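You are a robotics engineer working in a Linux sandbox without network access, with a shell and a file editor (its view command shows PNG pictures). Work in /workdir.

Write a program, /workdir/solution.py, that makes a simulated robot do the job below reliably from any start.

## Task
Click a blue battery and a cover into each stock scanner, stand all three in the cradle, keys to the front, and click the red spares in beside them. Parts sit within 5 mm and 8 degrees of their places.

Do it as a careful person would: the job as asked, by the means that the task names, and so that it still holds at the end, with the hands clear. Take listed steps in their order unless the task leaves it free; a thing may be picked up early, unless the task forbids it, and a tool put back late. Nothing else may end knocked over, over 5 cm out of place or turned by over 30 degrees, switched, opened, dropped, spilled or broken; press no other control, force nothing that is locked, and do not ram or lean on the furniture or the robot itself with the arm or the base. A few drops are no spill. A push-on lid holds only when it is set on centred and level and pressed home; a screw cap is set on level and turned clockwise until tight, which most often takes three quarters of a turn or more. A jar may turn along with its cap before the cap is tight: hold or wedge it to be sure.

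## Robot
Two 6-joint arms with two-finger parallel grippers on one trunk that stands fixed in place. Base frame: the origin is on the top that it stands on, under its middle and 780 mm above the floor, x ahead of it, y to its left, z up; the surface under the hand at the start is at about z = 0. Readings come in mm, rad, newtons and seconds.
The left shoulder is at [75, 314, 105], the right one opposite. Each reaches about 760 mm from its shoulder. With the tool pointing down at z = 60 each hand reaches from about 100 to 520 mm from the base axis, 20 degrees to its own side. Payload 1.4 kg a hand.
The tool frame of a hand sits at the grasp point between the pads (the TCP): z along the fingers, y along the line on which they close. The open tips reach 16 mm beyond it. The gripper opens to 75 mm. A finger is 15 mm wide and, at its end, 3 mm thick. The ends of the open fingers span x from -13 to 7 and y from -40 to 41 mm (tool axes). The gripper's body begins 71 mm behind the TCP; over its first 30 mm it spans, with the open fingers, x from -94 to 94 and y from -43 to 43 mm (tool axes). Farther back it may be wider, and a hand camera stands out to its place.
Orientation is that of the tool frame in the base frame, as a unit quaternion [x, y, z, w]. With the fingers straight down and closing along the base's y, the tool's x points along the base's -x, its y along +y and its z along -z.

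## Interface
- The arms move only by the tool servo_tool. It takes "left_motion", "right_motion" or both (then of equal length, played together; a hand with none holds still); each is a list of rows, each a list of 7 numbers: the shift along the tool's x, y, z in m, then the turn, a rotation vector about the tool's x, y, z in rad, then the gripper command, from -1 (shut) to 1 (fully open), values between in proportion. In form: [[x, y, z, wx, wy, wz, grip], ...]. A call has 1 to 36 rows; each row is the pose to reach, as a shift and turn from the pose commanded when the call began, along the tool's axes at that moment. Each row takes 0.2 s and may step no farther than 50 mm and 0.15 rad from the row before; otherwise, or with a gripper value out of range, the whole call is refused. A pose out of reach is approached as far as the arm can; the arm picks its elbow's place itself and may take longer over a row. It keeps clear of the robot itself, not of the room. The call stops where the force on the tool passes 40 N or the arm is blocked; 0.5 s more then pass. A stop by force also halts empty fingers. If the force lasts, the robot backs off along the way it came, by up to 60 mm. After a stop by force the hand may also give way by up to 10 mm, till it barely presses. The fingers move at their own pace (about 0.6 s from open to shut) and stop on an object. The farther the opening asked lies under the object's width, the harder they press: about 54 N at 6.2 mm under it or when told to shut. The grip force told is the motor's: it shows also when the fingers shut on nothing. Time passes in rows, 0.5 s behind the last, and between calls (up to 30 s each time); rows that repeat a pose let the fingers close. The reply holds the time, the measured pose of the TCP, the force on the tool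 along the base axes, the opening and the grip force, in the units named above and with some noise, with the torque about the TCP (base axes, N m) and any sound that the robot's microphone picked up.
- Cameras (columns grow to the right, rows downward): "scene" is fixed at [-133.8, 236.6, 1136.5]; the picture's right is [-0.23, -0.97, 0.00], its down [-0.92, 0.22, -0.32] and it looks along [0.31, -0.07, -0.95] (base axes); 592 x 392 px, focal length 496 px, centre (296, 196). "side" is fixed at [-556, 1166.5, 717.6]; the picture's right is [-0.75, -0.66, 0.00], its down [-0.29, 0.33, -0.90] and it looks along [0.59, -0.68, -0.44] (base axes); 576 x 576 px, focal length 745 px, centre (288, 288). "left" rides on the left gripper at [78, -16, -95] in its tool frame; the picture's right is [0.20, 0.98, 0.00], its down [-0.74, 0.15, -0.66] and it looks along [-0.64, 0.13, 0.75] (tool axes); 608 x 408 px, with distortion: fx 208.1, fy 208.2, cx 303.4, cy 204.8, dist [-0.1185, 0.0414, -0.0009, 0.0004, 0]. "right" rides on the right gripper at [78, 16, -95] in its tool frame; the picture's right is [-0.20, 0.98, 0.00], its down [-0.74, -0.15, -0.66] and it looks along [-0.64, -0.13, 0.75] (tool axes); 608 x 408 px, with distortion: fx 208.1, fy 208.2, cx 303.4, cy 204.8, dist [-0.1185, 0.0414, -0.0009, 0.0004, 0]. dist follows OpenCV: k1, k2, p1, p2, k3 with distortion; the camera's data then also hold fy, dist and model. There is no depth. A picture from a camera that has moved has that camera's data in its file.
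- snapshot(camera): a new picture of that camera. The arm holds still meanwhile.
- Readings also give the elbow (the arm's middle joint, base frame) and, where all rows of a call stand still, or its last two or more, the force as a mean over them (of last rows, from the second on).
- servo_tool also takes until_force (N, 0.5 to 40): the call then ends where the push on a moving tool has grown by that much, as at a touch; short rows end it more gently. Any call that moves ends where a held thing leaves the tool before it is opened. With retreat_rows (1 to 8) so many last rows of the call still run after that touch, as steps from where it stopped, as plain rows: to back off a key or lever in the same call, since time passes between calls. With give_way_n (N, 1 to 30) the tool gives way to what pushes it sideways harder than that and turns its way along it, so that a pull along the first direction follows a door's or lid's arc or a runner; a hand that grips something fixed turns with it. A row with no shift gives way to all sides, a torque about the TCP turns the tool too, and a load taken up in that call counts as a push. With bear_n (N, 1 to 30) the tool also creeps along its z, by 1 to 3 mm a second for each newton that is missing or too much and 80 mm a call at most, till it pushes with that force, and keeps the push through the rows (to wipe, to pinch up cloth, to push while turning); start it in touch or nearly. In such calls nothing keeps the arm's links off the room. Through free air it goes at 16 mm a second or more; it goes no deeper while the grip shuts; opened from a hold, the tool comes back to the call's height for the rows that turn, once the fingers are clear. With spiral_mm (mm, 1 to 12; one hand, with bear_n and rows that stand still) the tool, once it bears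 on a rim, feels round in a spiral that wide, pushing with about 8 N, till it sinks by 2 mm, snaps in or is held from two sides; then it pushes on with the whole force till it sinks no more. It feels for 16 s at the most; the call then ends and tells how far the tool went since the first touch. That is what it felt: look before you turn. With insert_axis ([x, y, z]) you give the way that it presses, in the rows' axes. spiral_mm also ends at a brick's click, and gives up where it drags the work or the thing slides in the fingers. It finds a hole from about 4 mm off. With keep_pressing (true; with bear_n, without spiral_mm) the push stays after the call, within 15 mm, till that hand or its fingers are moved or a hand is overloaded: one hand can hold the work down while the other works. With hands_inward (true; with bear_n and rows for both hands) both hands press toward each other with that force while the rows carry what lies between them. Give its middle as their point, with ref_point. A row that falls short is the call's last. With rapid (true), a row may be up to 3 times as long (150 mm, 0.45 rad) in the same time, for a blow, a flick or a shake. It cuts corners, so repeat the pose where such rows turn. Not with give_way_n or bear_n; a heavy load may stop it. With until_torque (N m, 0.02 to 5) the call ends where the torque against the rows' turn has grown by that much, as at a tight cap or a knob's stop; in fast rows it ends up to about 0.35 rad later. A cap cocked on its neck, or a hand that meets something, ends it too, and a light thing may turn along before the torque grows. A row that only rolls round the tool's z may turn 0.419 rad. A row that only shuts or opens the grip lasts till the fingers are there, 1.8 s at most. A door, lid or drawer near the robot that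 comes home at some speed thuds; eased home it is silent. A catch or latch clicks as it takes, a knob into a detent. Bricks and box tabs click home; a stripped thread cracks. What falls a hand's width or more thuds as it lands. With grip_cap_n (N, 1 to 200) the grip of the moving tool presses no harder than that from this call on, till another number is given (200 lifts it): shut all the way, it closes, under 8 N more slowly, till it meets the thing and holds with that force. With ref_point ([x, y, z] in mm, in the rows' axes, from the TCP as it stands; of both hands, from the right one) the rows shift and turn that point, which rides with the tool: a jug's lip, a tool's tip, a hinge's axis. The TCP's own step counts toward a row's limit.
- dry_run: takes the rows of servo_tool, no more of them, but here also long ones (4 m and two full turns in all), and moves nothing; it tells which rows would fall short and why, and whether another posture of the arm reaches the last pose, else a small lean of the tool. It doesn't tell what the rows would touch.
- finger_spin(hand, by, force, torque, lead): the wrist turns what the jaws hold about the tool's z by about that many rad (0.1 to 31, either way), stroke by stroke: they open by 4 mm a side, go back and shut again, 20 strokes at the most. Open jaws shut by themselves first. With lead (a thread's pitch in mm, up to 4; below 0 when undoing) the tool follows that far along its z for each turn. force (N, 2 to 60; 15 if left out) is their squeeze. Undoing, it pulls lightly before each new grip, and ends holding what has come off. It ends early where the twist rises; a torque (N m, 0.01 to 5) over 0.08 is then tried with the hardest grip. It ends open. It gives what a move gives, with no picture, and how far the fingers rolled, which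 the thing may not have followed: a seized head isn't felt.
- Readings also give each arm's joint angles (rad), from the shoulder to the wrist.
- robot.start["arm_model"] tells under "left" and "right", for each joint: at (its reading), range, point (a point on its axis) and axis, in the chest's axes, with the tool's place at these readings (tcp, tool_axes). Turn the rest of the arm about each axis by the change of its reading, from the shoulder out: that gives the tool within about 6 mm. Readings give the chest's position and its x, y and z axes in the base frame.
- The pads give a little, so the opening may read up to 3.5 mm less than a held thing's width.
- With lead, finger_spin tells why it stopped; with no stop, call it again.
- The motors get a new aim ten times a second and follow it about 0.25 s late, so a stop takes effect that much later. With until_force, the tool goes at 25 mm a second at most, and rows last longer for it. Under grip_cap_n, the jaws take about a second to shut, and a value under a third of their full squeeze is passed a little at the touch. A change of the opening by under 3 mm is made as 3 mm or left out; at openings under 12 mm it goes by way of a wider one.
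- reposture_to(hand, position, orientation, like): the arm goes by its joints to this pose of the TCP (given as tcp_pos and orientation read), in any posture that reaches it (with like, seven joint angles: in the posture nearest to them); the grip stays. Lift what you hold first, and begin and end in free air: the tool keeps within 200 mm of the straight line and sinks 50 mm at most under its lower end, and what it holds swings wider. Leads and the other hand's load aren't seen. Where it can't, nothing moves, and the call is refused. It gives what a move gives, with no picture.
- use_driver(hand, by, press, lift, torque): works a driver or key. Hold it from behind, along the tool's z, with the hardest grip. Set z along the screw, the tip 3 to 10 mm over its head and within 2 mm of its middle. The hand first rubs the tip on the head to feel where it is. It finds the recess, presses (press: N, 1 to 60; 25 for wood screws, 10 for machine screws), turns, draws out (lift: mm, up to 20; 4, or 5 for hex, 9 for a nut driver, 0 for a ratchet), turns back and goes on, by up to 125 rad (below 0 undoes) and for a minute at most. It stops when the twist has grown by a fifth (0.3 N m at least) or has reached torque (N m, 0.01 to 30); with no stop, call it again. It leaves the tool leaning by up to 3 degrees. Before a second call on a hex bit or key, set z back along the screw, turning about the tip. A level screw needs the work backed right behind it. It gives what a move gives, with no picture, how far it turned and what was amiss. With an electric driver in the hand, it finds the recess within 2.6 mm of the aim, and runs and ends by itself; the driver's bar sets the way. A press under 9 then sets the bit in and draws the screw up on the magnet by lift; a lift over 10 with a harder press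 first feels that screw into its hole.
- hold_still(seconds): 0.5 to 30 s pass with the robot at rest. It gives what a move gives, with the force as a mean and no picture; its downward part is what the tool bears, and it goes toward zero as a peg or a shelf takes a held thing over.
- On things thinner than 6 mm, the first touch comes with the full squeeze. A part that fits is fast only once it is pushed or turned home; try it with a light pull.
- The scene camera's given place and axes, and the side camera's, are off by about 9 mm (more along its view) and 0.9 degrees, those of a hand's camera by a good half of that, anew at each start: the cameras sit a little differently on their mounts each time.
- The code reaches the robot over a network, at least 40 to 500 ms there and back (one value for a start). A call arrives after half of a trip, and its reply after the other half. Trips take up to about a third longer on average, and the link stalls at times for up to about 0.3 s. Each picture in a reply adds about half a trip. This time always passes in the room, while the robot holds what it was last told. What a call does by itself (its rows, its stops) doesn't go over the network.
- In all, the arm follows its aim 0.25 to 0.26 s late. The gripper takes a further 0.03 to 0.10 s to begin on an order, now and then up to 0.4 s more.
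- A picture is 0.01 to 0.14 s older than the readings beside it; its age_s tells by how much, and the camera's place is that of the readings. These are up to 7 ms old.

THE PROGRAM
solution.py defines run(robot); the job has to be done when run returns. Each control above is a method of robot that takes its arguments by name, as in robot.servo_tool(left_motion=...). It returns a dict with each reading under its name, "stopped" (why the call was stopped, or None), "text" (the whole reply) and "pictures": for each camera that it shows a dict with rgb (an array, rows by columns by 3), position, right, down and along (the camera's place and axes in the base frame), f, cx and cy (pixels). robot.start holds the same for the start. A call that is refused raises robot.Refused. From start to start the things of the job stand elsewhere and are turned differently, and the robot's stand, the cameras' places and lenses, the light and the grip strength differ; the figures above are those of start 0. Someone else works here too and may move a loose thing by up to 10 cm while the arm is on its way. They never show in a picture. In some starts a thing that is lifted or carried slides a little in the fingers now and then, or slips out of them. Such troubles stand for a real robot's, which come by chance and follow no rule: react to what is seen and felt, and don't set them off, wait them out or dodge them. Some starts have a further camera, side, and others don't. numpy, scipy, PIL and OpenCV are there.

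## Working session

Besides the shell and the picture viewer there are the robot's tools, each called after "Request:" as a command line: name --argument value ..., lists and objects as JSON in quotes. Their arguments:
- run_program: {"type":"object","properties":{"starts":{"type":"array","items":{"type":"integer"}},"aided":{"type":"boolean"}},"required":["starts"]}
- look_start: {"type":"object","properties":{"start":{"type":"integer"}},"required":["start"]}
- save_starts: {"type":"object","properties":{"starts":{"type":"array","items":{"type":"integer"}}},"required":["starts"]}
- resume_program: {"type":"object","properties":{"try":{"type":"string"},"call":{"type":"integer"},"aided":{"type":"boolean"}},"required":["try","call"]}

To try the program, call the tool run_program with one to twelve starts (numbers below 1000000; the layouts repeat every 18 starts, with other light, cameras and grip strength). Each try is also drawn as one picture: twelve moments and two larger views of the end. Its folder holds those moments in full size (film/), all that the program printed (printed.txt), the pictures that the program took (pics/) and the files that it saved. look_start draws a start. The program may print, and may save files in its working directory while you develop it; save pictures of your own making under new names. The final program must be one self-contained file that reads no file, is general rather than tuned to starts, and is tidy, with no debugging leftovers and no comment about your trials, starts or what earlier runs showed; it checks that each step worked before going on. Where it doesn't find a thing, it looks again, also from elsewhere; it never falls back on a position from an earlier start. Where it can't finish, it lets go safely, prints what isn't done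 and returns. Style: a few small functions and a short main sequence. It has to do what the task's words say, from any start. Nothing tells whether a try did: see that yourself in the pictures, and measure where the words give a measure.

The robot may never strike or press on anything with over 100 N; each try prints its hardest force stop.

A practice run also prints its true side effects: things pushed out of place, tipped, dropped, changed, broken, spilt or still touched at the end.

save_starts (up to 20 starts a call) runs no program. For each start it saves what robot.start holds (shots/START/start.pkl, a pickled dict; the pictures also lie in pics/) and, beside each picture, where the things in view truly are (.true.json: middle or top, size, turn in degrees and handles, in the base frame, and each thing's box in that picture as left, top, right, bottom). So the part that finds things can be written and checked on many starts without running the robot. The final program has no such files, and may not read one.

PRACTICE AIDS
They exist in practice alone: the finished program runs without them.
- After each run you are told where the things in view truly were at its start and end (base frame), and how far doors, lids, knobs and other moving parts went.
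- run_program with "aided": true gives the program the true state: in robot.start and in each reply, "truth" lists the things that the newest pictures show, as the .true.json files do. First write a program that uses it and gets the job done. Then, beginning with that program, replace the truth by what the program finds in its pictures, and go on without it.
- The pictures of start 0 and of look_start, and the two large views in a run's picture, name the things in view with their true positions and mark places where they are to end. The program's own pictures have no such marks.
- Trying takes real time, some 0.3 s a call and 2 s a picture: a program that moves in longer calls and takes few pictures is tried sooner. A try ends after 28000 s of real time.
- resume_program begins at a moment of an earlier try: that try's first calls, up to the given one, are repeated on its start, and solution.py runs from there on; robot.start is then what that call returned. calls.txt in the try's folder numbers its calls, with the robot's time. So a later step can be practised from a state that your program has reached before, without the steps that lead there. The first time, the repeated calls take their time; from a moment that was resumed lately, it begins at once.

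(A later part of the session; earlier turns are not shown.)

Request:
run_program --starts '[0,5,7,8,9,10,11,12]' --aided true

```text
start 0: the program ran to its end; ended at 753 s after 654 calls; force stops 0; side effects: none; picture: runs/024_start0/film.png
truly, at the start (base frame, mm): stock scanner middle [425.0, 535.0, 21.0], turned -88.0 degrees; stock scanner middle [423.0, 635.0, 21.0], turned -93.0 degrees; stock scanner middle [204.0, 570.0, 21.0], turned -84.0 degrees; scanner battery middle [217.0, -160.0, 15.0], turned -87.0 degrees; scanner battery middle [219.0, -240.0, 15.0], turned -94.0 degrees; scanner battery middle [291.0, -174.0, 15.0], turned 49.0 degrees; spare battery middle [301.0, -240.0, 18.0], turned -92.0 degrees; spare battery middle [381.0, -160.0, 18.0], turned -85.0 degrees; battery cover middle [381.0, -245.0, 17.0], turned -90.0 degrees; battery cover middle [467.0, -162.0, 17.0], turned -90.0 degrees; battery cover middle [469.0, -245.0, 17.0], turned -90.0 degrees; rubber stamp middle [250.0, -320.0, 39.0], turned -90.0 degrees; price checker middle [612.0, -345.0, 104.0], turned -90.0 degrees; block of goods-in forms middle [265.0, -460.0, 5.0], turned -90.0 degrees; scanner cradle middle [243.0, 270.0, 30.0], turned -90.0 degrees; ticket printer switch middle [525.0, -524.0, 103.0], slid to 0.0 (shut 0.0, open 14.0)
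truly, at the end (base frame, mm): stock scanner middle [121.0, -11.0, 13.0], turned 180.0 degrees; stock scanner middle [423.0, 635.0, 21.0], turned -93.0 degrees; stock scanner middle [211.0, -10.0, 21.0], turned -180.0 degrees; scanner battery middle [217.0, -160.0, 15.0], turned -87.0 degrees; scanner battery middle [219.0, -240.0, 15.0], turned -94.0 degrees; scanner battery middle [291.0, -174.0, 15.0], turned 49.0 degrees; spare battery middle [301.0, -240.0, 18.0], turned -92.0 degrees; spare battery middle [381.0, -160.0, 18.0], turned -85.0 degrees; battery cover middle [381.0, -245.0, 17.0], turned -90.0 degrees; battery cover middle [467.0, -162.0, 17.0], turned -90.0 degrees; battery cover middle [469.0, -245.0, 17.0], turned -90.0 degrees; rubber stamp middle [250.0, -320.0, 39.0], turned -90.0 degrees; block of goods-in forms middle [265.0, -460.0, 5.0], turned -90.0 degrees; scanner cradle middle [243.0, 270.0, 30.0], turned -90.0 degrees; lab beaker middle [395.0, 725.0, 48.0], turned -180.0 degrees; price checker switch middle [610.0, -338.0, 210.0], slid to 0.0 (shut 0.0, open 14.0)
truly, parts that move: ticket printer switch slides from 0 (shut) to 14 (open) mm: 0 at the start, 0 to 0 on the way, 0 at the end; price checker switch slides from 0 (shut) to 14 (open) mm: 0 at the start, 0 to 0 on the way, 0 at the end; kitchen scale tare button slides from 0 (shut) to 2 (open) mm: -0 at the start, -0 to -0 on the way, -0 at the end; flip lid turns from 0 (shut) to 165 (open) degrees: 0 at the start, 0 to 0 on the way, 0 at the end; flip lid turns from 0 (shut) to 165 (open) degrees: 0 at the start, 0 to 0 on the way, 0 at the end; flip lid turns from 0 (shut) to 165 (open) degrees: 0 at the start, 0 to 0 on the way, 0 at the end
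lay_out: the empty scanner cannot be picked up
lay_out: the empty scanner is not in the fingers
lay_out: the empty scanner cannot be picked up
lay_out: the empty scanner cannot be picked up
lay_out: the empty scanner cannot be picked up
not done: ['lay_out', 'lay_out', 'fit', 'fit', 'fit', 'fit', 'fit', 'fit', 'stand', 'stand', 'stand', 'add_spare', 'add_spare']

start 5: the program ran to its end; ended at 976 s after 595 calls; force stops 0; side effects: none; picture: runs/024_start5/film.png
truly, at the start (base frame, mm): stock scanner middle [425.0, 535.0, 21.0], turned -88.0 degrees; stock scanner middle [423.0, 635.0, 21.0], turned -93.0 degrees; stock scanner middle [203.0, 600.0, 21.0], turned -48.0 degrees; scanner battery middle [217.0, -160.0, 15.0], turned -87.0 degrees; scanner battery middle [229.0, -236.0, 15.0], turned -150.0 degrees; scanner battery middle [303.0, -170.0, 15.0], turned 87.0 degrees; spare battery middle [301.0, -240.0, 18.0], turned -92.0 degrees; spare battery middle [381.0, -160.0, 18.0], turned -85.0 degrees; battery cover middle [381.0, -245.0, 17.0], turned -90.0 degrees; battery cover middle [467.0, -162.0, 17.0], turned -90.0 degrees; battery cover middle [469.0, -245.0, 17.0], turned -90.0 degrees; rubber stamp middle [250.0, -320.0, 39.0], turned -90.0 degrees; price checker middle [612.0, -345.0, 104.0], turned -90.0 degrees; block of goods-in forms middle [265.0, -460.0, 5.0], turned -90.0 degrees; scanner cradle middle [243.0, 270.0, 30.0], turned -90.0 degrees; ticket printer switch middle [525.0, -524.0, 103.0], slid to 0.0 (shut 0.0, open 14.0)
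truly, at the end (base frame, mm): stock scanner middle [248.0, 329.0, 95.0], turned -90.0 degrees; stock scanner middle [248.0, 255.0, 95.0], turned -90.0 degrees; stock scanner middle [250.0, 404.0, 95.0], turned -90.0 degrees; scanner battery middle [263.0, 329.0, 107.0], turned 90.0 degrees; scanner battery middle [265.0, 404.0, 106.0], turned -90.0 degrees; scanner battery middle [263.0, 255.0, 107.0], turned -90.0 degrees; spare battery middle [243.0, 182.0, 30.0], turned -90.0 degrees; spare battery middle [243.0, 120.0, 30.0], turned 90.0 degrees; battery cover middle [265.0, 329.0, 107.0], turned 90.0 degrees; battery cover middle [265.0, 255.0, 107.0], turned 90.0 degrees; battery cover middle [267.0, 404.0, 106.0], turned 90.0 degrees; rubber stamp middle [250.0, -320.0, 39.0], turned -90.0 degrees; block of goods-in forms middle [265.0, -460.0, 5.0], turned -90.0 degrees; scanner cradle middle [243.0, 270.0, 30.0], turned -90.0 degrees; price checker switch middle [610.0, -338.0, 210.0], slid to 0.0 (shut 0.0, open 14.0); price checker middle [612.0, -345.0, 104.0], turned -90.0 degrees
truly, parts that move: ticket printer switch slides from 0 (shut) to 14 (open) mm: 0 at the start, 0 to 0 on the way, 0 at the end; kitchen scale tare button slides from 0 (shut) to 2 (open) mm: -0 at the start, -0 to -0 on the way, -0 at the end; flip lid turns from 0 (shut) to 165 (open) degrees: 0 at the start, 0 to 0 on the way, 0 at the end; flip lid turns from 0 (shut) to 165 (open) degrees: 0 at the start, 0 to 0 on the way, 0 at the end; flip lid turns from 0 (shut) to 165 (open) degrees: 0 at the start, 0 to 0 on the way, 0 at the end; flip lid turns from 0 (shut) to 165 (open) degrees: 0 at the start, 0 to 0 on the way, 0 at the end; price checker switch slides from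 0 (shut) to 14 (open) mm: 0 at the start, 0 to 0 on the way, 0 at the end
blue battery [ 227. -238.] on 0 True 6
blue battery [ 219. -164.] on 1 True 6
blue battery [ 304. -176.] on 2 True 6
cover [ 378. -251.] on 0 False 30
cover [ 378. -251.] on 1 True 22
cover [ 469. -253.] on 0 True 22
cover [ 468. -169.] on 2 True 22
red spare [208. -16.] on 3 True 6
red spare [ 385. -168.] on 3 True 14
not done: []

start 7: the program ran to its end; ended at 1199 s after 695 calls; force stops 1, the hardest at 45 N; side effects: none; picture: runs/024_start7/film.png
truly, at the start (base frame, mm): stock scanner middle [425.0, 535.0, 21.0], turned -88.0 degrees; stock scanner middle [423.0, 635.0, 21.0], turned -93.0 degrees; stock scanner middle [263.0, 585.0, 21.0], turned -89.0 degrees; scanner battery middle [217.0, -160.0, 15.0], turned -87.0 degrees; scanner battery middle [219.0, -240.0, 15.0], turned -94.0 degrees; scanner battery middle [286.0, -145.0, 15.0], turned 10.0 degrees; spare battery middle [301.0, -240.0, 18.0], turned -92.0 degrees; spare battery middle [381.0, -160.0, 18.0], turned -85.0 degrees; battery cover middle [381.0, -245.0, 17.0], turned -90.0 degrees; battery cover middle [468.0, -153.0, 17.0], turned -36.0 degrees; battery cover middle [469.0, -245.0, 17.0], turned -90.0 degrees; rubber stamp middle [250.0, -320.0, 39.0], turned -90.0 degrees; price checker middle [612.0, -345.0, 104.0], turned -90.0 degrees; price checker switch middle [610.0, -338.0, 210.0], slid to 0.0 (shut 0.0, open 14.0); block of goods-in forms middle [265.0, -460.0, 5.0], turned -90.0 degrees; scanner cradle middle [243.0, 270.0, 30.0], turned -90.0 degrees
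truly, at the end (base frame, mm): stock scanner middle [250.0, 330.0, 95.0], turned -90.0 degrees; stock scanner middle [249.0, 255.0, 95.0], turned -90.0 degrees; stock scanner middle [248.0, 405.0, 95.0], turned -90.0 degrees; scanner battery middle [264.0, 255.0, 106.0], turned 90.0 degrees; scanner battery middle [263.0, 405.0, 107.0], turned 90.0 degrees; scanner battery middle [265.0, 330.0, 106.0], turned 90.0 degrees; spare battery middle [243.0, 183.0, 30.0], turned -90.0 degrees; spare battery middle [243.0, 121.0, 30.0], turned -89.0 degrees; battery cover middle [267.0, 330.0, 106.0], turned 90.0 degrees; battery cover middle [266.0, 255.0, 106.0], turned 90.0 degrees; battery cover middle [265.0, 405.0, 107.0], turned 90.0 degrees; rubber stamp middle [250.0, -320.0, 39.0], turned -90.0 degrees; block of goods-in forms middle [265.0, -460.0, 5.0], turned -90.0 degrees; scanner cradle middle [243.0, 271.0, 30.0], turned -90.0 degrees; lab beaker middle [395.0, 725.0, 48.0], turned -180.0 degrees; price checker switch middle [610.0, -338.0, 210.0], slid to 0.0 (shut 0.0, open 14.0)
truly, parts that move: price checker switch slides from 0 (shut) to 14 (open) mm: 0 at the start, 0 to 0 on the way, 0 at the end; ticket printer switch slides from 0 (shut) to 14 (open) mm: 0 at the start, 0 to 0 on the way, 0 at the end; kitchen scale tare button slides from 0 (shut) to 2 (open) mm: -0 at the start, -0 to -0 on the way, -0 at the end; flip lid turns from 0 (shut) to 165 (open) degrees: 0 at the start, 0 to 0 on the way, 0 at the end; flip lid turns from 0 (shut) to 165 (open) degrees: 0 at the start, 0 to 0 on the way, 0 at the end; flip lid turns from 0 (shut) to 165 (open) degrees: 0 at the start, 0 to 0 on the way, 0 at the end; top drawer unit drawer slides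 from 0 (shut) to 455 (open) mm: 0 at the start, 0 to 0 on the way, 0 at the end
blue battery [ 242. -243.] on 0 True 6
blue battery [ 239. -161.] on 1 True 6
blue battery [ 306. -145.] on 2 True 14
cover [ 404. -246.] on 0 False 30
cover [ 404. -246.] on 1 False 30
cover [ 403. -246.] on 2 True 22
cover [ 491. -246.] on 0 True 14
cover [ 492. -151.] on 1 True 6
red spare [221. -12.] on 3 True 22
red spare [ 403. -158.] on 3 False 30
add_spare: the red spare does not click
red spare [ 403. -158.] on 3 False 30
add_spare: the red spare does not click
red spare [ 403. -157.] on 3 True 6
not done: []

start 8: the program ran to its end; ended at 730 s after 502 calls; force stops 0; side effects: none; picture: runs/024_start8/film.png
truly, at the start (base frame, mm): stock scanner middle [425.0, 535.0, 21.0], turned -88.0 degrees; stock scanner middle [423.0, 635.0, 21.0], turned -93.0 degrees; stock scanner middle [213.0, 569.0, 21.0], turned 115.0 degrees; scanner battery middle [217.0, -160.0, 15.0], turned -87.0 degrees; scanner battery middle [219.0, -240.0, 15.0], turned -94.0 degrees; scanner battery middle [299.0, -160.0, 15.0], turned -88.0 degrees; spare battery middle [301.0, -240.0, 18.0], turned -92.0 degrees; spare battery middle [381.0, -160.0, 18.0], turned -85.0 degrees; battery cover middle [381.0, -245.0, 17.0], turned -90.0 degrees; battery cover middle [467.0, -162.0, 17.0], turned -90.0 degrees; battery cover middle [469.0, -245.0, 17.0], turned -90.0 degrees; rubber stamp middle [250.0, -320.0, 39.0], turned -90.0 degrees; price checker middle [612.0, -345.0, 104.0], turned -90.0 degrees; block of goods-in forms middle [265.0, -460.0, 5.0], turned -90.0 degrees; scanner cradle middle [243.0, 270.0, 30.0], turned -90.0 degrees; ticket printer switch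 middle [525.0, -524.0, 103.0], slid to 0.0 (shut 0.0, open 14.0)
truly, at the end (base frame, mm): stock scanner middle [425.0, 535.0, 21.0], turned -88.0 degrees; stock scanner middle [423.0, 635.0, 21.0], turned -93.0 degrees; stock scanner middle [220.0, 550.0, 21.0], turned -180.0 degrees; scanner battery middle [217.0, -160.0, 15.0], turned -87.0 degrees; scanner battery middle [219.0, -240.0, 15.0], turned -94.0 degrees; scanner battery middle [299.0, -160.0, 15.0], turned -88.0 degrees; spare battery middle [301.0, -240.0, 18.0], turned -92.0 degrees; spare battery middle [381.0, -160.0, 18.0], turned -85.0 degrees; battery cover middle [381.0, -245.0, 17.0], turned -90.0 degrees; battery cover middle [467.0, -162.0, 17.0], turned -90.0 degrees; battery cover middle [469.0, -245.0, 17.0], turned -90.0 degrees; rubber stamp middle [250.0, -320.0, 39.0], turned -90.0 degrees; block of goods-in forms middle [265.0, -460.0, 5.0], turned -90.0 degrees; scanner cradle middle [243.0, 270.0, 30.0], turned -90.0 degrees; lab beaker middle [395.0, 725.0, 48.0], turned -180.0 degrees; price checker middle [612.0, -345.0, 104.0], turned -90.0 degrees
truly, parts that move: ticket printer switch slides from 0 (shut) to 14 (open) mm: 0 at the start, 0 to 0 on the way, 0 at the end; price checker switch slides from 0 (shut) to 14 (open) mm: 0 at the start, 0 to 0 on the way, 0 at the end; kitchen scale tare button slides from 0 (shut) to 2 (open) mm: -0 at the start, -0 to -0 on the way, -0 at the end
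lay_out: the empty scanner is not in the fingers
lay_out: the empty scanner cannot be picked up
lay_out: the empty scanner cannot be picked up
lay_out: the empty scanner cannot be picked up
lay_out: the empty scanner is not in the fingers
not done: ['lay_out', 'lay_out', 'lay_out', 'fit', 'fit', 'fit', 'fit', 'fit', 'fit', 'stand', 'stand', 'stand', 'add_spare', 'add_spare']

start 9: the program ran to its end; ended at 1506 s after 883 calls; force stops 5, the hardest at 48 N; side effects: none; picture: runs/024_start9/film.png
truly, at the start (base frame, mm): stock scanner middle [425.0, 535.0, 21.0], turned -88.0 degrees; stock scanner middle [423.0, 635.0, 21.0], turned -93.0 degrees; stock scanner middle [217.0, 601.0, 21.0], turned 53.0 degrees; scanner battery middle [217.0, -160.0, 15.0], turned -87.0 degrees; scanner battery middle [226.0, -231.0, 15.0], turned 154.0 degrees; scanner battery middle [314.0, -143.0, 15.0], turned 12.0 degrees; spare battery middle [301.0, -240.0, 18.0], turned -92.0 degrees; spare battery middle [381.0, -160.0, 18.0], turned -85.0 degrees; battery cover middle [371.0, -243.0, 17.0], turned 8.0 degrees; battery cover middle [467.0, -162.0, 17.0], turned -90.0 degrees; battery cover middle [469.0, -245.0, 17.0], turned -90.0 degrees; rubber stamp middle [250.0, -320.0, 39.0], turned -90.0 degrees; price checker middle [612.0, -345.0, 104.0], turned -90.0 degrees; block of goods-in forms middle [265.0, -460.0, 5.0], turned -90.0 degrees; scanner cradle middle [243.0, 270.0, 30.0], turned -90.0 degrees; ticket printer switch middle [525.0, -524.0, 103.0], slid to 0.0 (shut 0.0, open 14.0)
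truly, at the end (base frame, mm): stock scanner middle [249.0, 332.0, 95.0], turned -90.0 degrees; stock scanner middle [247.0, 257.0, 95.0], turned -90.0 degrees; stock scanner middle [250.0, 407.0, 95.0], turned -90.0 degrees; scanner battery middle [266.0, 407.0, 106.0], turned -90.0 degrees; scanner battery middle [261.0, 257.0, 107.0], turned 90.0 degrees; spare battery middle [244.0, 121.0, 31.0], turned -89.0 degrees; spare battery middle [390.0, -162.0, 18.0], turned -80.0 degrees; battery cover middle [266.0, 332.0, 106.0], turned 90.0 degrees; battery cover middle [263.0, 257.0, 107.0], turned 90.0 degrees; battery cover middle [268.0, 407.0, 106.0], turned 90.0 degrees; rubber stamp middle [250.0, -320.0, 39.0], turned -90.0 degrees; block of goods-in forms middle [265.0, -460.0, 5.0], turned -90.0 degrees; scanner cradle middle [244.0, 271.0, 30.0], turned -90.0 degrees; lab beaker middle [395.0, 725.0, 48.0], turned -180.0 degrees; leaflet middle [413.0, 270.0, 133.0], turned -90.0 degrees; price checker switch middle [610.0, -338.0, 210.0], slid to 0.0 (shut 0.0, open 14.0)
truly, parts that move: ticket printer switch slides from 0 (shut) to 14 (open) mm: 0 at the start, 0 to 0 on the way, 0 at the end; price checker switch slides from 0 (shut) to 14 (open) mm: 0 at the start, 0 to 0 on the way, 0 at the end; kitchen scale tare button slides from 0 (shut) to 2 (open) mm: -0 at the start, -0 to -0 on the way, -0 at the end; flip lid turns from 0 (shut) to 165 (open) degrees: 0 at the start, 0 to 0 on the way, 0 at the end; flip lid turns from 0 (shut) to 165 (open) degrees: 0 at the start, 0 to 0 on the way, 0 at the end; flip lid turns from 0 (shut) to 165 (open) degrees: 0 at the start, 0 to 0 on the way, 0 at the end; top drawer unit drawer slides from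 0 (shut) to 455 (open) mm: 0 at the start, 0 to 0 on the way, 0 at the end
blue battery [ 239. -231.] on 0 True 6
blue battery [ 232. -163.] on 1 True 14
blue battery [ 327. -143.] on 2 True 6
cover [ 386. -241.] on 0 False 30
cover [ 386. -241.] on 1 True 22
cover [ 484. -244.] on 0 True 14
cover [ 481. -161.] on 2 True 22
red spare [217. -15.] on 3 False 30
red spare [218. -15.] on 3 False 30
add_spare: the red spare does not click
red spare [218. -15.] on 3 False 30
add_spare: the right arm has no free way
red spare [218. -15.] on 3 False 30
red spare [218. -15.] on 3 False 30
add_spare: the red spare does not click
red spare [218. -15.] on 3 False 30
red spare [218. -15.] on 3 True 22
red spare [ 395. -157.] on 3 False 30
add_spare: the red spare does not click
add_spare: the right arm was stopped: stopped in row 2 (right hand): the arm was blocked (hand on something outside); the commanded pose is now the measured one
red spare [ 395. -157.] on 3 False 30
add_spare: the red spare does not click
red spare [ 395. -157.] on 3 False 30
add_spare: the red spare does not click
add_spare: the cradle is not where it was
not done: ['add_spare']

start 10: the program ran to its end; ended at 1795 s after 838 calls; force stops 1, the hardest at 45 N; side effects: none; picture: runs/024_start10/film.png
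truly, at the start (base frame, mm): stock scanner middle [425.0, 535.0, 21.0], turned -88.0 degrees; stock scanner middle [423.0, 635.0, 21.0], turned -93.0 degrees; stock scanner middle [208.0, 593.0, 21.0], turned -66.0 degrees; scanner battery middle [215.0, -147.0, 15.0], turned 86.0 degrees; scanner battery middle [219.0, -240.0, 15.0], turned -94.0 degrees; scanner battery middle [299.0, -160.0, 15.0], turned -88.0 degrees; spare battery middle [285.0, -233.0, 18.0], turned 176.0 degrees; spare battery middle [381.0, -160.0, 18.0], turned -85.0 degrees; battery cover middle [381.0, -245.0, 17.0], turned -90.0 degrees; battery cover middle [467.0, -162.0, 17.0], turned -90.0 degrees; battery cover middle [469.0, -245.0, 17.0], turned -90.0 degrees; rubber stamp middle [250.0, -320.0, 39.0], turned -90.0 degrees; price checker middle [612.0, -345.0, 104.0], turned -90.0 degrees; scanner cradle middle [243.0, 270.0, 30.0], turned -90.0 degrees; block of goods-in forms middle [265.0, -460.0, 5.0], turned -90.0 degrees; ticket printer switch middle [525.0, -524.0, 103.0], slid to 0.0 (shut 0.0, open 14.0)
truly, at the end (base frame, mm): stock scanner middle [246.0, 331.0, 95.0], turned -90.0 degrees; stock scanner middle [246.0, 256.0, 95.0], turned -90.0 degrees; stock scanner middle [246.0, 405.0, 95.0], turned -90.0 degrees; scanner battery middle [261.0, 331.0, 107.0], turned -90.0 degrees; scanner battery middle [261.0, 256.0, 107.0], turned 90.0 degrees; spare battery middle [312.0, 116.0, 22.0], turned -89.0 degrees; spare battery middle [392.0, -173.0, 18.0], turned -82.0 degrees; battery cover middle [263.0, 331.0, 107.0], turned 90.0 degrees; battery cover middle [263.0, 256.0, 107.0], turned 90.0 degrees; battery cover middle [262.0, 405.0, 107.0], turned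 90.0 degrees; rubber stamp middle [250.0, -320.0, 39.0], turned -90.0 degrees; block of goods-in forms middle [265.0, -460.0, 5.0], turned -90.0 degrees; scanner cradle middle [244.0, 270.0, 30.0], turned -90.0 degrees; lab beaker middle [395.0, 725.0, 48.0], turned -180.0 degrees; price checker switch middle [610.0, -338.0, 210.0], slid to 0.0 (shut 0.0, open 14.0); price checker middle [612.0, -345.0, 104.0], turned -90.0 degrees
truly, parts that move: ticket printer switch slides from 0 (shut) to 14 (open) mm: 0 at the start, 0 to 0 on the way, 0 at the end; price checker switch slides from 0 (shut) to 14 (open) mm: 0 at the start, 0 to 0 on the way, 0 at the end; kitchen scale tare button slides from 0 (shut) to 2 (open) mm: -0 at the start, -0 to -0 on the way, -0 at the end; flip lid turns from 0 (shut) to 165 (open) degrees: 0 at the start, 0 to 0 on the way, 0 at the end; flip lid turns from 0 (shut) to 165 (open) degrees: 0 at the start, 0 to 0 on the way, 0 at the end; flip lid turns from 0 (shut) to 165 (open) degrees: 0 at the start, 0 to 0 on the way, 0 at the end; flip lid turns from 0 (shut) to 165 (open) degrees: 0 at the start, 0 to 0 on the way, 0 at the end; top drawer unit drawer slides from 0 (shut) to 455 (open) mm: 0 at the start, 0 to 0 on the way, 0 at the end
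fit: the blue battery is not in the fingers
blue battery [ 226. -152.] on 0 True 6
blue battery [ 215. -152.] on 1 True 22
blue battery [ 299. -163.] on 2 True 6
cover [ 380. -247.] on 0 False 30
cover [ 380. -247.] on 1 True 14
cover [ 470. -246.] on 0 False 30
cover [ 470. -246.] on 2 True 22
cover [ 467. -163.] on 0 True 6
stand: the scanner with cover is not where it was
add_spare: the red spare is not in the fingers
add_spare: the red spare cannot be found
red spare [ 381. -159.] on 3 False 30
red spare [ 381. -159.] on 3 False 30
add_spare: the red spare does not click
red spare [ 381. -159.] on 3 False 30
red spare [ 381. -159.] on 3 False 30
add_spare: the red spare does not click
red spare [ 381. -159.] on 3 False 30
red spare [ 381. -159.] on 3 False 30
add_spare: the red spare does not click
not done: ['add_spare', 'add_spare']

start 11: the program ran to its end; ended at 846 s after 716 calls; force stops 0; side effects: none; picture: runs/024_start11/film.png
truly, at the start (base frame, mm): stock scanner middle [425.0, 535.0, 21.0], turned -88.0 degrees; stock scanner middle [375.0, 642.0, 21.0], turned -84.0 degrees; stock scanner middle [202.0, 600.0, 21.0], turned 71.0 degrees; scanner battery middle [217.0, -160.0, 15.0], turned -87.0 degrees; scanner battery middle [204.0, -228.0, 15.0], turned 91.0 degrees; scanner battery middle [299.0, -160.0, 15.0], turned -88.0 degrees; spare battery middle [301.0, -240.0, 18.0], turned -92.0 degrees; spare battery middle [381.0, -160.0, 18.0], turned -85.0 degrees; battery cover middle [381.0, -245.0, 17.0], turned -90.0 degrees; battery cover middle [467.0, -162.0, 17.0], turned -90.0 degrees; battery cover middle [469.0, -245.0, 17.0], turned -90.0 degrees; rubber stamp middle [250.0, -320.0, 39.0], turned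 -90.0 degrees; price checker middle [612.0, -345.0, 104.0], turned -90.0 degrees; block of goods-in forms middle [265.0, -460.0, 5.0], turned -90.0 degrees; ticket printer switch middle [525.0, -524.0, 103.0], slid to 0.0 (shut 0.0, open 14.0); scanner cradle middle [243.0, 270.0, 30.0], turned -90.0 degrees
truly, at the end (base frame, mm): stock scanner middle [116.0, -9.0, 13.0], turned 180.0 degrees; stock scanner middle [375.0, 642.0, 21.0], turned -84.0 degrees; stock scanner middle [208.0, -9.0, 21.0], turned -180.0 degrees; scanner battery middle [217.0, -160.0, 15.0], turned -87.0 degrees; scanner battery middle [204.0, -228.0, 15.0], turned 92.0 degrees; scanner battery middle [299.0, -160.0, 15.0], turned -88.0 degrees; spare battery middle [301.0, -240.0, 18.0], turned -92.0 degrees; spare battery middle [381.0, -160.0, 18.0], turned -85.0 degrees; battery cover middle [381.0, -245.0, 17.0], turned -90.0 degrees; battery cover middle [467.0, -162.0, 17.0], turned -90.0 degrees; battery cover middle [469.0, -245.0, 17.0], turned -90.0 degrees; rubber stamp middle [250.0, -320.0, 39.0], turned -90.0 degrees; block of goods-in forms middle [265.0, -460.0, 5.0], turned -90.0 degrees; scanner cradle middle [243.0, 270.0, 30.0], turned -90.0 degrees; price checker switch middle [610.0, -338.0, 210.0], slid to 0.0 (shut 0.0, open 14.0); price checker middle [612.0, -345.0, 104.0], turned -90.0 degrees
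truly, parts that move: ticket printer switch slides from 0 (shut) to 14 (open) mm: 0 at the start, 0 to 0 on the way, 0 at the end; price checker switch slides from 0 (shut) to 14 (open) mm: 0 at the start, 0 to 0 on the way, 0 at the end; flip lid turns from 0 (shut) to 165 (open) degrees: 0 at the start, 0 to 0 on the way, 0 at the end; flip lid turns from 0 (shut) to 165 (open) degrees: 0 at the start, 0 to 0 on the way, 0 at the end; flip lid turns from 0 (shut) to 165 (open) degrees: 0 at the start, 0 to 0 on the way, 0 at the end
lay_out: the empty scanner cannot be picked up
lay_out: the empty scanner cannot be picked up
lay_out: the empty scanner cannot be picked up
lay_out: the empty scanner cannot be picked up
lay_out: the empty scanner cannot be picked up
not done: ['lay_out', 'lay_out', 'fit', 'fit', 'fit', 'fit', 'fit', 'fit', 'stand', 'stand', 'stand', 'add_spare', 'add_spare']

start 12: the program ran to its end; ended at 1530 s after 806 calls; force stops 1, the hardest at 49 N; side effects: none; picture: runs/024_start12/film.png
truly, at the start (base frame, mm): stock scanner middle [425.0, 535.0, 21.0], turned -88.0 degrees; stock scanner middle [423.0, 635.0, 21.0], turned -93.0 degrees; stock scanner middle [285.0, 583.0, 21.0], turned 0.0 degrees; scanner battery middle [202.0, -173.0, 15.0], turned -104.0 degrees; scanner battery middle [219.0, -240.0, 15.0], turned -94.0 degrees; scanner battery middle [299.0, -160.0, 15.0], turned -88.0 degrees; spare battery middle [301.0, -240.0, 18.0], turned -92.0 degrees; spare battery middle [381.0, -160.0, 18.0], turned -85.0 degrees; battery cover middle [381.0, -245.0, 17.0], turned -90.0 degrees; battery cover middle [482.0, -173.0, 17.0], turned -109.0 degrees; battery cover middle [469.0, -245.0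, 17.0], turned -90.0 degrees; rubber stamp middle [250.0, -320.0, 39.0], turned -90.0 degrees; price checker middle [612.0, -345.0, 104.0], turned -90.0 degrees; block of goods-in forms middle [265.0, -460.0, 5.0], turned -90.0 degrees; scanner cradle middle [243.0, 270.0, 30.0], turned -90.0 degrees; ticket printer switch middle [525.0, -524.0, 103.0], slid to 0.0 (shut 0.0, open 14.0)
truly, at the end (base frame, mm): stock scanner middle [246.0, 331.0, 95.0], turned -90.0 degrees; stock scanner middle [250.0, 255.0, 95.0], turned -90.0 degrees; stock scanner middle [246.0, 406.0, 95.0], turned -90.0 degrees; scanner battery middle [266.0, 255.0, 106.0], turned 90.0 degrees; scanner battery middle [260.0, 331.0, 107.0], turned 90.0 degrees; spare battery middle [243.0, 121.0, 30.0], turned -91.0 degrees; spare battery middle [393.0, -193.0, 18.0], turned -82.0 degrees; battery cover middle [262.0, 331.0, 107.0], turned 90.0 degrees; battery cover middle [268.0, 255.0, 106.0], turned 90.0 degrees; battery cover middle [263.0, 405.0, 107.0], turned 90.0 degrees; rubber stamp middle [250.0, -320.0, 39.0], turned -90.0 degrees; block of goods-in forms middle [265.0, -460.0, 5.0], turned -90.0 degrees; scanner cradle middle [243.0, 271.0, 30.0], turned -90.0 degrees; lab beaker middle [395.0, 725.0, 48.0], turned -180.0 degrees; price checker switch middle [610.0, -338.0, 210.0], slid to 0.0 (shut 0.0, open 14.0); price checker middle [612.0, -345.0, 104.0], turned -90.0 degrees
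truly, parts that move: ticket printer switch slides from 0 (shut) to 14 (open) mm: 0 at the start, 0 to 0 on the way, 0 at the end; price checker switch slides from 0 (shut) to 14 (open) mm: 0 at the start, 0 to 0 on the way, 0 at the end; kitchen scale tare button slides from 0 (shut) to 2 (open) mm: -0 at the start, -0 to -0 on the way, -0 at the end; flip lid turns from 0 (shut) to 165 (open) degrees: 0 at the start, 0 to 0 on the way, 0 at the end; flip lid turns from 0 (shut) to 165 (open) degrees: 0 at the start, 0 to 0 on the way, 0 at the end; flip lid turns from 0 (shut) to 165 (open) degrees: 0 at the start, 0 to 0 on the way, 0 at the end
blue battery [ 226. -239.] on 0 False 30
blue battery [ 226. -239.] on 1 True 6
blue battery [ 205. -172.] on 0 True 6
blue battery [ 304. -158.] on 2 True 14
cover [ 386. -243.] on 0 False 30
cover [ 386. -243.] on 1 False 30
cover [ 386. -243.] on 2 True 14
cover [ 476. -243.] on 0 True 22
cover [ 487. -171.] on 1 True 14
red spare [208. -12.] on 3 False 30
red spare [208. -12.] on 3 True 22
red spare [ 386. -156.] on 3 False 30
add_spare: the red spare does not click
red spare [ 386. -157.] on 3 False 30
add_spare: the red spare does not click
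add_spare: the cradle is not where it was
add_spare: the cradle is not where it was
add_spare: the cradle is not where it was
not done: ['add_spare']
```

```bash
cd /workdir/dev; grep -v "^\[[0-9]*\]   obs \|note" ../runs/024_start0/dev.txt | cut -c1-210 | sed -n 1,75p
```

```text
[0] STEP explore
[17] MAP empty scanner [206.1 571.2   7.4   5.5] 0.84
[17] MAP empty scanner [427.7 636.1   3.   -4. ] 0.85
[17] MAP empty scanner [428.  534.8   4.5   1.3] 0.82
[17] MAP cradle [248.9 272.3   7.7   0.2] 0.94
[17] MAP card [327.9 265.6   4.8   1.6] 1.00
[17] MAP blue battery [ 226.1 -162.6    4.7    3.1] 0.96
[17] MAP blue battery [ 300.2 -176.6    5.1  139.4] 0.87
[17] MAP red spare [ 390.1 -162.4    6.     5.6] 1.00
[17] MAP red spare [ 310.  -242.8    6.3   -1.9] 1.00
[17] MAP cover [ 389.6 -247.6    7.8    0.2] 0.89
[17] MAP cover [ 477.5 -247.6    7.3    0.6] 0.89
[17] MAP cover [ 475.4 -165.     6.6    0.1] 0.93
[17] MAP blue battery [ 228.  -242.9    5.9   -3.9] 0.97
[17] STEP lay_out
[20] locate empty scanner 0.98
[22] track empty scanner 0.82
[24]     left t=63 {'until_force': 12} p [206.7, 570.8, 26.4] F [0.1, -0.6, 1.4] w 65.0 | 
[25] grasp empty scanner [  0.   0.  18.   0. 180.   0.] [-0.  -0.4 -0.1  0.1 -0.1  0.2]
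[27] inhand empty scanner 0.67 [ 0.1  0.1  0.8 -0.7  0.1 -0.4] 0.67 [ 0.1  0.1  0.8 -0.8  0.1 -0.4]
[29] inhand empty scanner 0.63 [ 0.1  0.1  0.7 -0.7  0.1 -0.4] 0.63 [ 0.2  0.1  0.7 -0.7  0.1 -0.4]
[32] inhand empty scanner 0.77 [ 0.4  0.2 -2.9 -0.7 -1.8 -0.5] 0.78 [ 0.5  0.2 -3.  -0.6 -2.  -0.5]
[34]     left t=82 {'until_force': 8} p [209.2, -10.7, 31.5] F [1.2, -2.9, 1.4] w 53.5 | stopped in row 3 (left hand): TOUCH
[34] put [ 0.3  0.6  1.1 -0.1 -0.4  0.3]
[37] locate empty scanner 1.00
[37] STEP lay_out
[37] pull [-90.   31.5  -0. ] [-27.8   5.   36.    0.  165.    0. ]
[42] locate empty scanner 0.98
[45] track empty scanner 0.98
[49]     left t=106 {'until_force': 5} p [399.8, 539.2, 46.0] F [-1.1, 0.0, 1.2] w 0.0 | stopped in row 2 (left hand): TOUCH
[49] pull touch [-0.9  0.   2.3  0.1 -0.1 -0.2]
[50]     left t=110 {'bear_n': 2} p [331.6, 569.3, 45.8] F [5.3, -1.5, 6.8] w 0.0 | 
[50] pull end [-66.   32.1   5.4  -0.1  -5.3  -0.5]
[53] locate empty scanner 1.00
[56] locate empty scanner 1.00
[59] track empty scanner 0.87
[61]     left t=122 {'until_force': 12} p [368.9, 554.8, 25.9] F [-1.3, -0.3, 0.3] w 64.7 | 
[62] grasp empty scanner [  0.   0.  18.   0. 180.   0.] [ 0.1 -0.2 -0.  -0.3 -0.3 -0.1]
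[64] inhand empty scanner 0.68 [-0.3  0.5  0.6 -0.   0.2  0.4] 0.68 [-0.4  0.4  0.8 -0.1  0.3  0.3]
[66] inhand empty scanner 0.68 [-0.3  0.4  0.6 -0.1  0.2  0.3] 0.68 [-0.5  0.3  0.8 -0.4  0.3  0.3]
[69] inhand empty scanner 0.83 [ 0.3  0.5 -3.8 -0.3 -2.7 -0.2] 0.90 [ 0.3  0.5 -3.8 -0.3 -3.  -0.3]
[72]     left t=144 {'until_force': 8} p [123.7, -9.6, 25.7] F [0.3, 1.9, 0.2] w 53.5 | stopped in row 3 (left hand): TOUCH
[72] put [-0.2 -0.3 -5.9 -0.1 -0.  -0. ]
[75] locate empty scanner 1.00
[78] locate empty scanner 1.00
[81] track empty scanner 0.68
[84]     left t=156 {'until_force': 12} p [125.2, -9.0, 22.5] F [-0.3, 0.2, 1.0] w 65.5 | 
[85] grasp empty scanner [  0.   0.  18.   0. 180.   0.] [ 0.1 -0.5  0.3  0.1 -0.2 -0. ]
[87] inhand empty scanner 0.60 [ 0.4 -0.1  0.2 -0.4  0.1 -0. ] 0.62 [ 0.5 -0.1  0.1 -0.4  0.1  0. ]
[89] inhand empty scanner 0.55 [ 0.4 -0.   0.1 -0.4  0.3  0. ] 0.55 [ 1.   0.3 -0.5  0.5 -0.  -0. ]
[91] inhand empty scanner 0.53 [ 0.4 -0.   0.1 -0.4  0.3  0. ] 0.53 [ 0.6  0.  -0.  -0.3  0.3  0. ]
[95]     left t=168 {'until_force': 8} p [119.7, -10.0, 21.0] F [-0.6, 0.3, 1.1] w 53.5 | stopped in row 3 (left hand): TOUCH
[95] put [-0.9 -0.2 -5.6 -0.2 -0.2  0. ]
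[98] locate empty scanner 0.90
[101] locate empty scanner 0.99
[103] track empty scanner 0.80
[106]     left t=179 {'until_force': 12} p [120.8, -9.9, 21.9] F [-0.1, 0.4, 0.1] w 65.5 | 
[107] grasp empty scanner [  0.   0.  18.   0. 180.   0.] [ 0.3 -0.2  0.1  0.   0.3  0. ]
[109] inhand empty scanner 0.58 [ 0.4  0.4  0.2 -0.1  0.4  0. ] 0.57 [ 0.6  0.4 -0.   0.1  0.3  0. ]
[111] inhand empty scanner 0.55 [ 0.3  0.2  0.2 -0.4  0.5 -0.1] 0.57 [ 0.5  0.3  0.1 -0.2  0.4 -0. ]
[113] inhand empty scanner 0.52 [ 0.4  0.3  0.1 -0.2  0.5 -0. ] 0.53 [ 0.6  0.4 -0.1  0.1  0.4 -0. ]
[116]     left t=190 {'until_force': 8} p [119.0, -10.4, 21.2] F [0.7, 0.2, 0.5] w 53.5 | stopped in row 3 (left hand): TOUCH
[116] put [-0.9 -1.4 -5.1 -0.2  0.1  0. ]
[119] locate empty scanner 1.00
[122] locate empty scanner 1.00
[124] track empty scanner 0.80
[126]     left t=199 {'until_force': 12} p [121.3, -10.7, 21.5] F [-0.9, 0.1, -0.2] w 65.5 | 
[127] grasp empty scanner [  0.   0.  18.   0. 180.   0.] [-0.4 -0.8  0.1  0.   0.1 -0. ]
[129] inhand empty scanner 0.62 [ 0.4 -0.4  0.8 -0.8  0.4 -0.1] 0.62 [ 0.5 -0.4  0.7 -0.7  0.4 -0.1]
[131] inhand empty scanner 0.58 [ 0.4 -0.4  0.7 -0.7  0.5 -0.1] 0.58 [ 0.5 -0.4  0.7 -0.7  0.5 -0.1]
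[133] inhand empty scanner 0.57 [ 0.5 -0.3  0.6 -0.5  0.5 -0.1] 0.57 [ 0.6 -0.2  0.5 -0.3  0.5 -0.1]
[136]     left t=210 {'until_force': 8} p [119.7, -11.4, 20.8] F [-1.0, 1.2, -0.6] w 53.5 | stopped in row 3 (left hand): TOUCH
[136] put [-0.6 -0.8 -4.8 -0.   0.   0.2]
[139] locate empty scanner 0.92
[142] locate empty scanner 1.00
```

```bash
cd /workdir/dev; grep -v "^\[[0-9]*\]   obs \|note\|MAP" ../runs/024_start8/dev.txt | cut -c1-190 | sed -n 1,40p
```

```text
[0] STEP explore
[13] STEP lay_out
[16] locate empty scanner 0.95
[19] track empty scanner 0.97
[21]     left t=64 {'until_force': 12} p [216.7, 569.3, 26.9] F [0.7, 0.5, 0.8] w 65.2 | 
[22] grasp empty scanner [   0.    0.   18. -180.    0.    0.] [-0.  -0.3  0.1 -0.1  0.1 -0. ]
[24] inhand empty scanner 0.93 [-0.5 -0.   0.2  0.1 -0.1 -0.1] 0.92 [-0.6 -0.   0.2  0.1 -0.1 -0.1]
[26] inhand empty scanner 0.83 [-0.5  0.1  0.3  0.4 -0.2 -0.2] 0.78 [-0.6  0.   0.3  0.3 -0.2 -0.2]
[28] inhand empty scanner 0.83 [-0.7 -0.2  0.1 -0.1 -0.3 -0. ] 0.85 [-0.7 -0.2  0.1 -0.2 -0.3 -0. ]
[32]     left t=83 {'until_force': 8} p [217.7, 563.0, 28.5] F [-0.9, -0.7, -1.4] w 53.6 | stopped in row 3 (left hand): TOUCH
[32] put [ 1.  -0.2  0.5  0.3  0.  -0. ]
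[35] locate empty scanner 1.00
[38] locate empty scanner 0.97
[41] track empty scanner 0.98
[43]     left t=98 {'until_force': 12} p [217.7, 562.4, 28.9] F [-0.3, -0.2, -0.1] w 65.5 | 
[45] grasp empty scanner [   0.    0.   18. -180.    0.    0.] [ 0.6 -0.3  0.6 -0.  -0.1  0.1]
[47] inhand empty scanner 0.88 [-0.2 -0.1 -0.1 -0.1 -0.3  0.1] 0.88 [-0.2 -0.1 -0.1 -0.1 -0.3  0.1]
[48]     left t=105 {} p [218.4, 563.1, 62.2] F [-0.2, -0.8, -0.2] w 0.0 | stopped in row 4 (left hand): the held thing left the tool; the commanded pose is now the measured one
[48] TROUBLE the empty scanner is not in the fingers
[50] STEP lay_out
[55] locate empty scanner 0.88
[57] track empty scanner 0.93
[59]     left t=124 {'until_force': 12} p [217.6, 564.4, 27.7] F [-0.5, -0.4, -0.3] w 65.2 | 
[60] grasp empty scanner [   0.    0.   18. -180.    0.    0.] [-0.5  0.1  0.2  0.  -0.  -0.1]
[62] inhand empty scanner 0.91 [ 0.9 -0.5  0.2 -0.  -0.2 -0. ] 0.91 [ 0.9 -0.5  0.2 -0.  -0.2 -0. ]
[64] inhand empty scanner 0.91 [ 0.9 -0.5  0.2 -0.1 -0.3  0.1] 0.91 [ 0.9 -0.5  0.2 -0.1 -0.4  0.1]
[66] inhand empty scanner 0.89 [ 0.9 -0.5  0.2 -0.1 -0.3  0.1] 0.89 [ 0.9 -0.5  0.2  0.  -0.4  0.1]
[69]     left t=138 {'until_force': 8} p [219.3, 563.7, 27.7] F [-0.7, -2.0, 0.4] w 53.6 | stopped in row 3 (left hand): TOUCH
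[69] put [ 1.1 -0.2  0.2 -0.2 -0.   0.5]
[72] locate empty scanner 0.98
[75] locate empty scanner 1.00
[77] track empty scanner 0.97
[81]     left t=154 {'until_force': 12} p [218.4, 562.2, 30.5] F [0.6, 0.3, 0.6] w 65.5 | 
[82] grasp empty scanner [   0.    0.   18. -180.    0.    0.] [-0.7 -0.   0.6  0.1 -0.2  0.2]
[84] inhand empty scanner 0.90 [-0.4 -0.3 -0.   0.1 -0.1 -0.1] 0.90 [-0.4 -0.3 -0.   0.1 -0.2 -0.1]
[86] inhand empty scanner 0.90 [-0.3 -0.3 -0.   0.1 -0.3 -0. ] 0.87 [-0.4 -0.3 -0.1  0.1 -0.3 -0. ]
[88] inhand empty scanner 0.88 [-0.4 -0.3 -0.1  0.1 -0.3 -0. ] 0.87 [-0.4 -0.3 -0.1  0.1 -0.3 -0. ]
[91]     left t=167 {'until_force': 8} p [219.9, 562.4, 27.8] F [-0.7, -0.9, -0.8] w 53.6 | stopped in row 3 (left hand): TOUCH
[91] put [ 0.3  0.5 -0.1  0.2  0.1 -0.1]
[94] locate empty scanner 0.97
```

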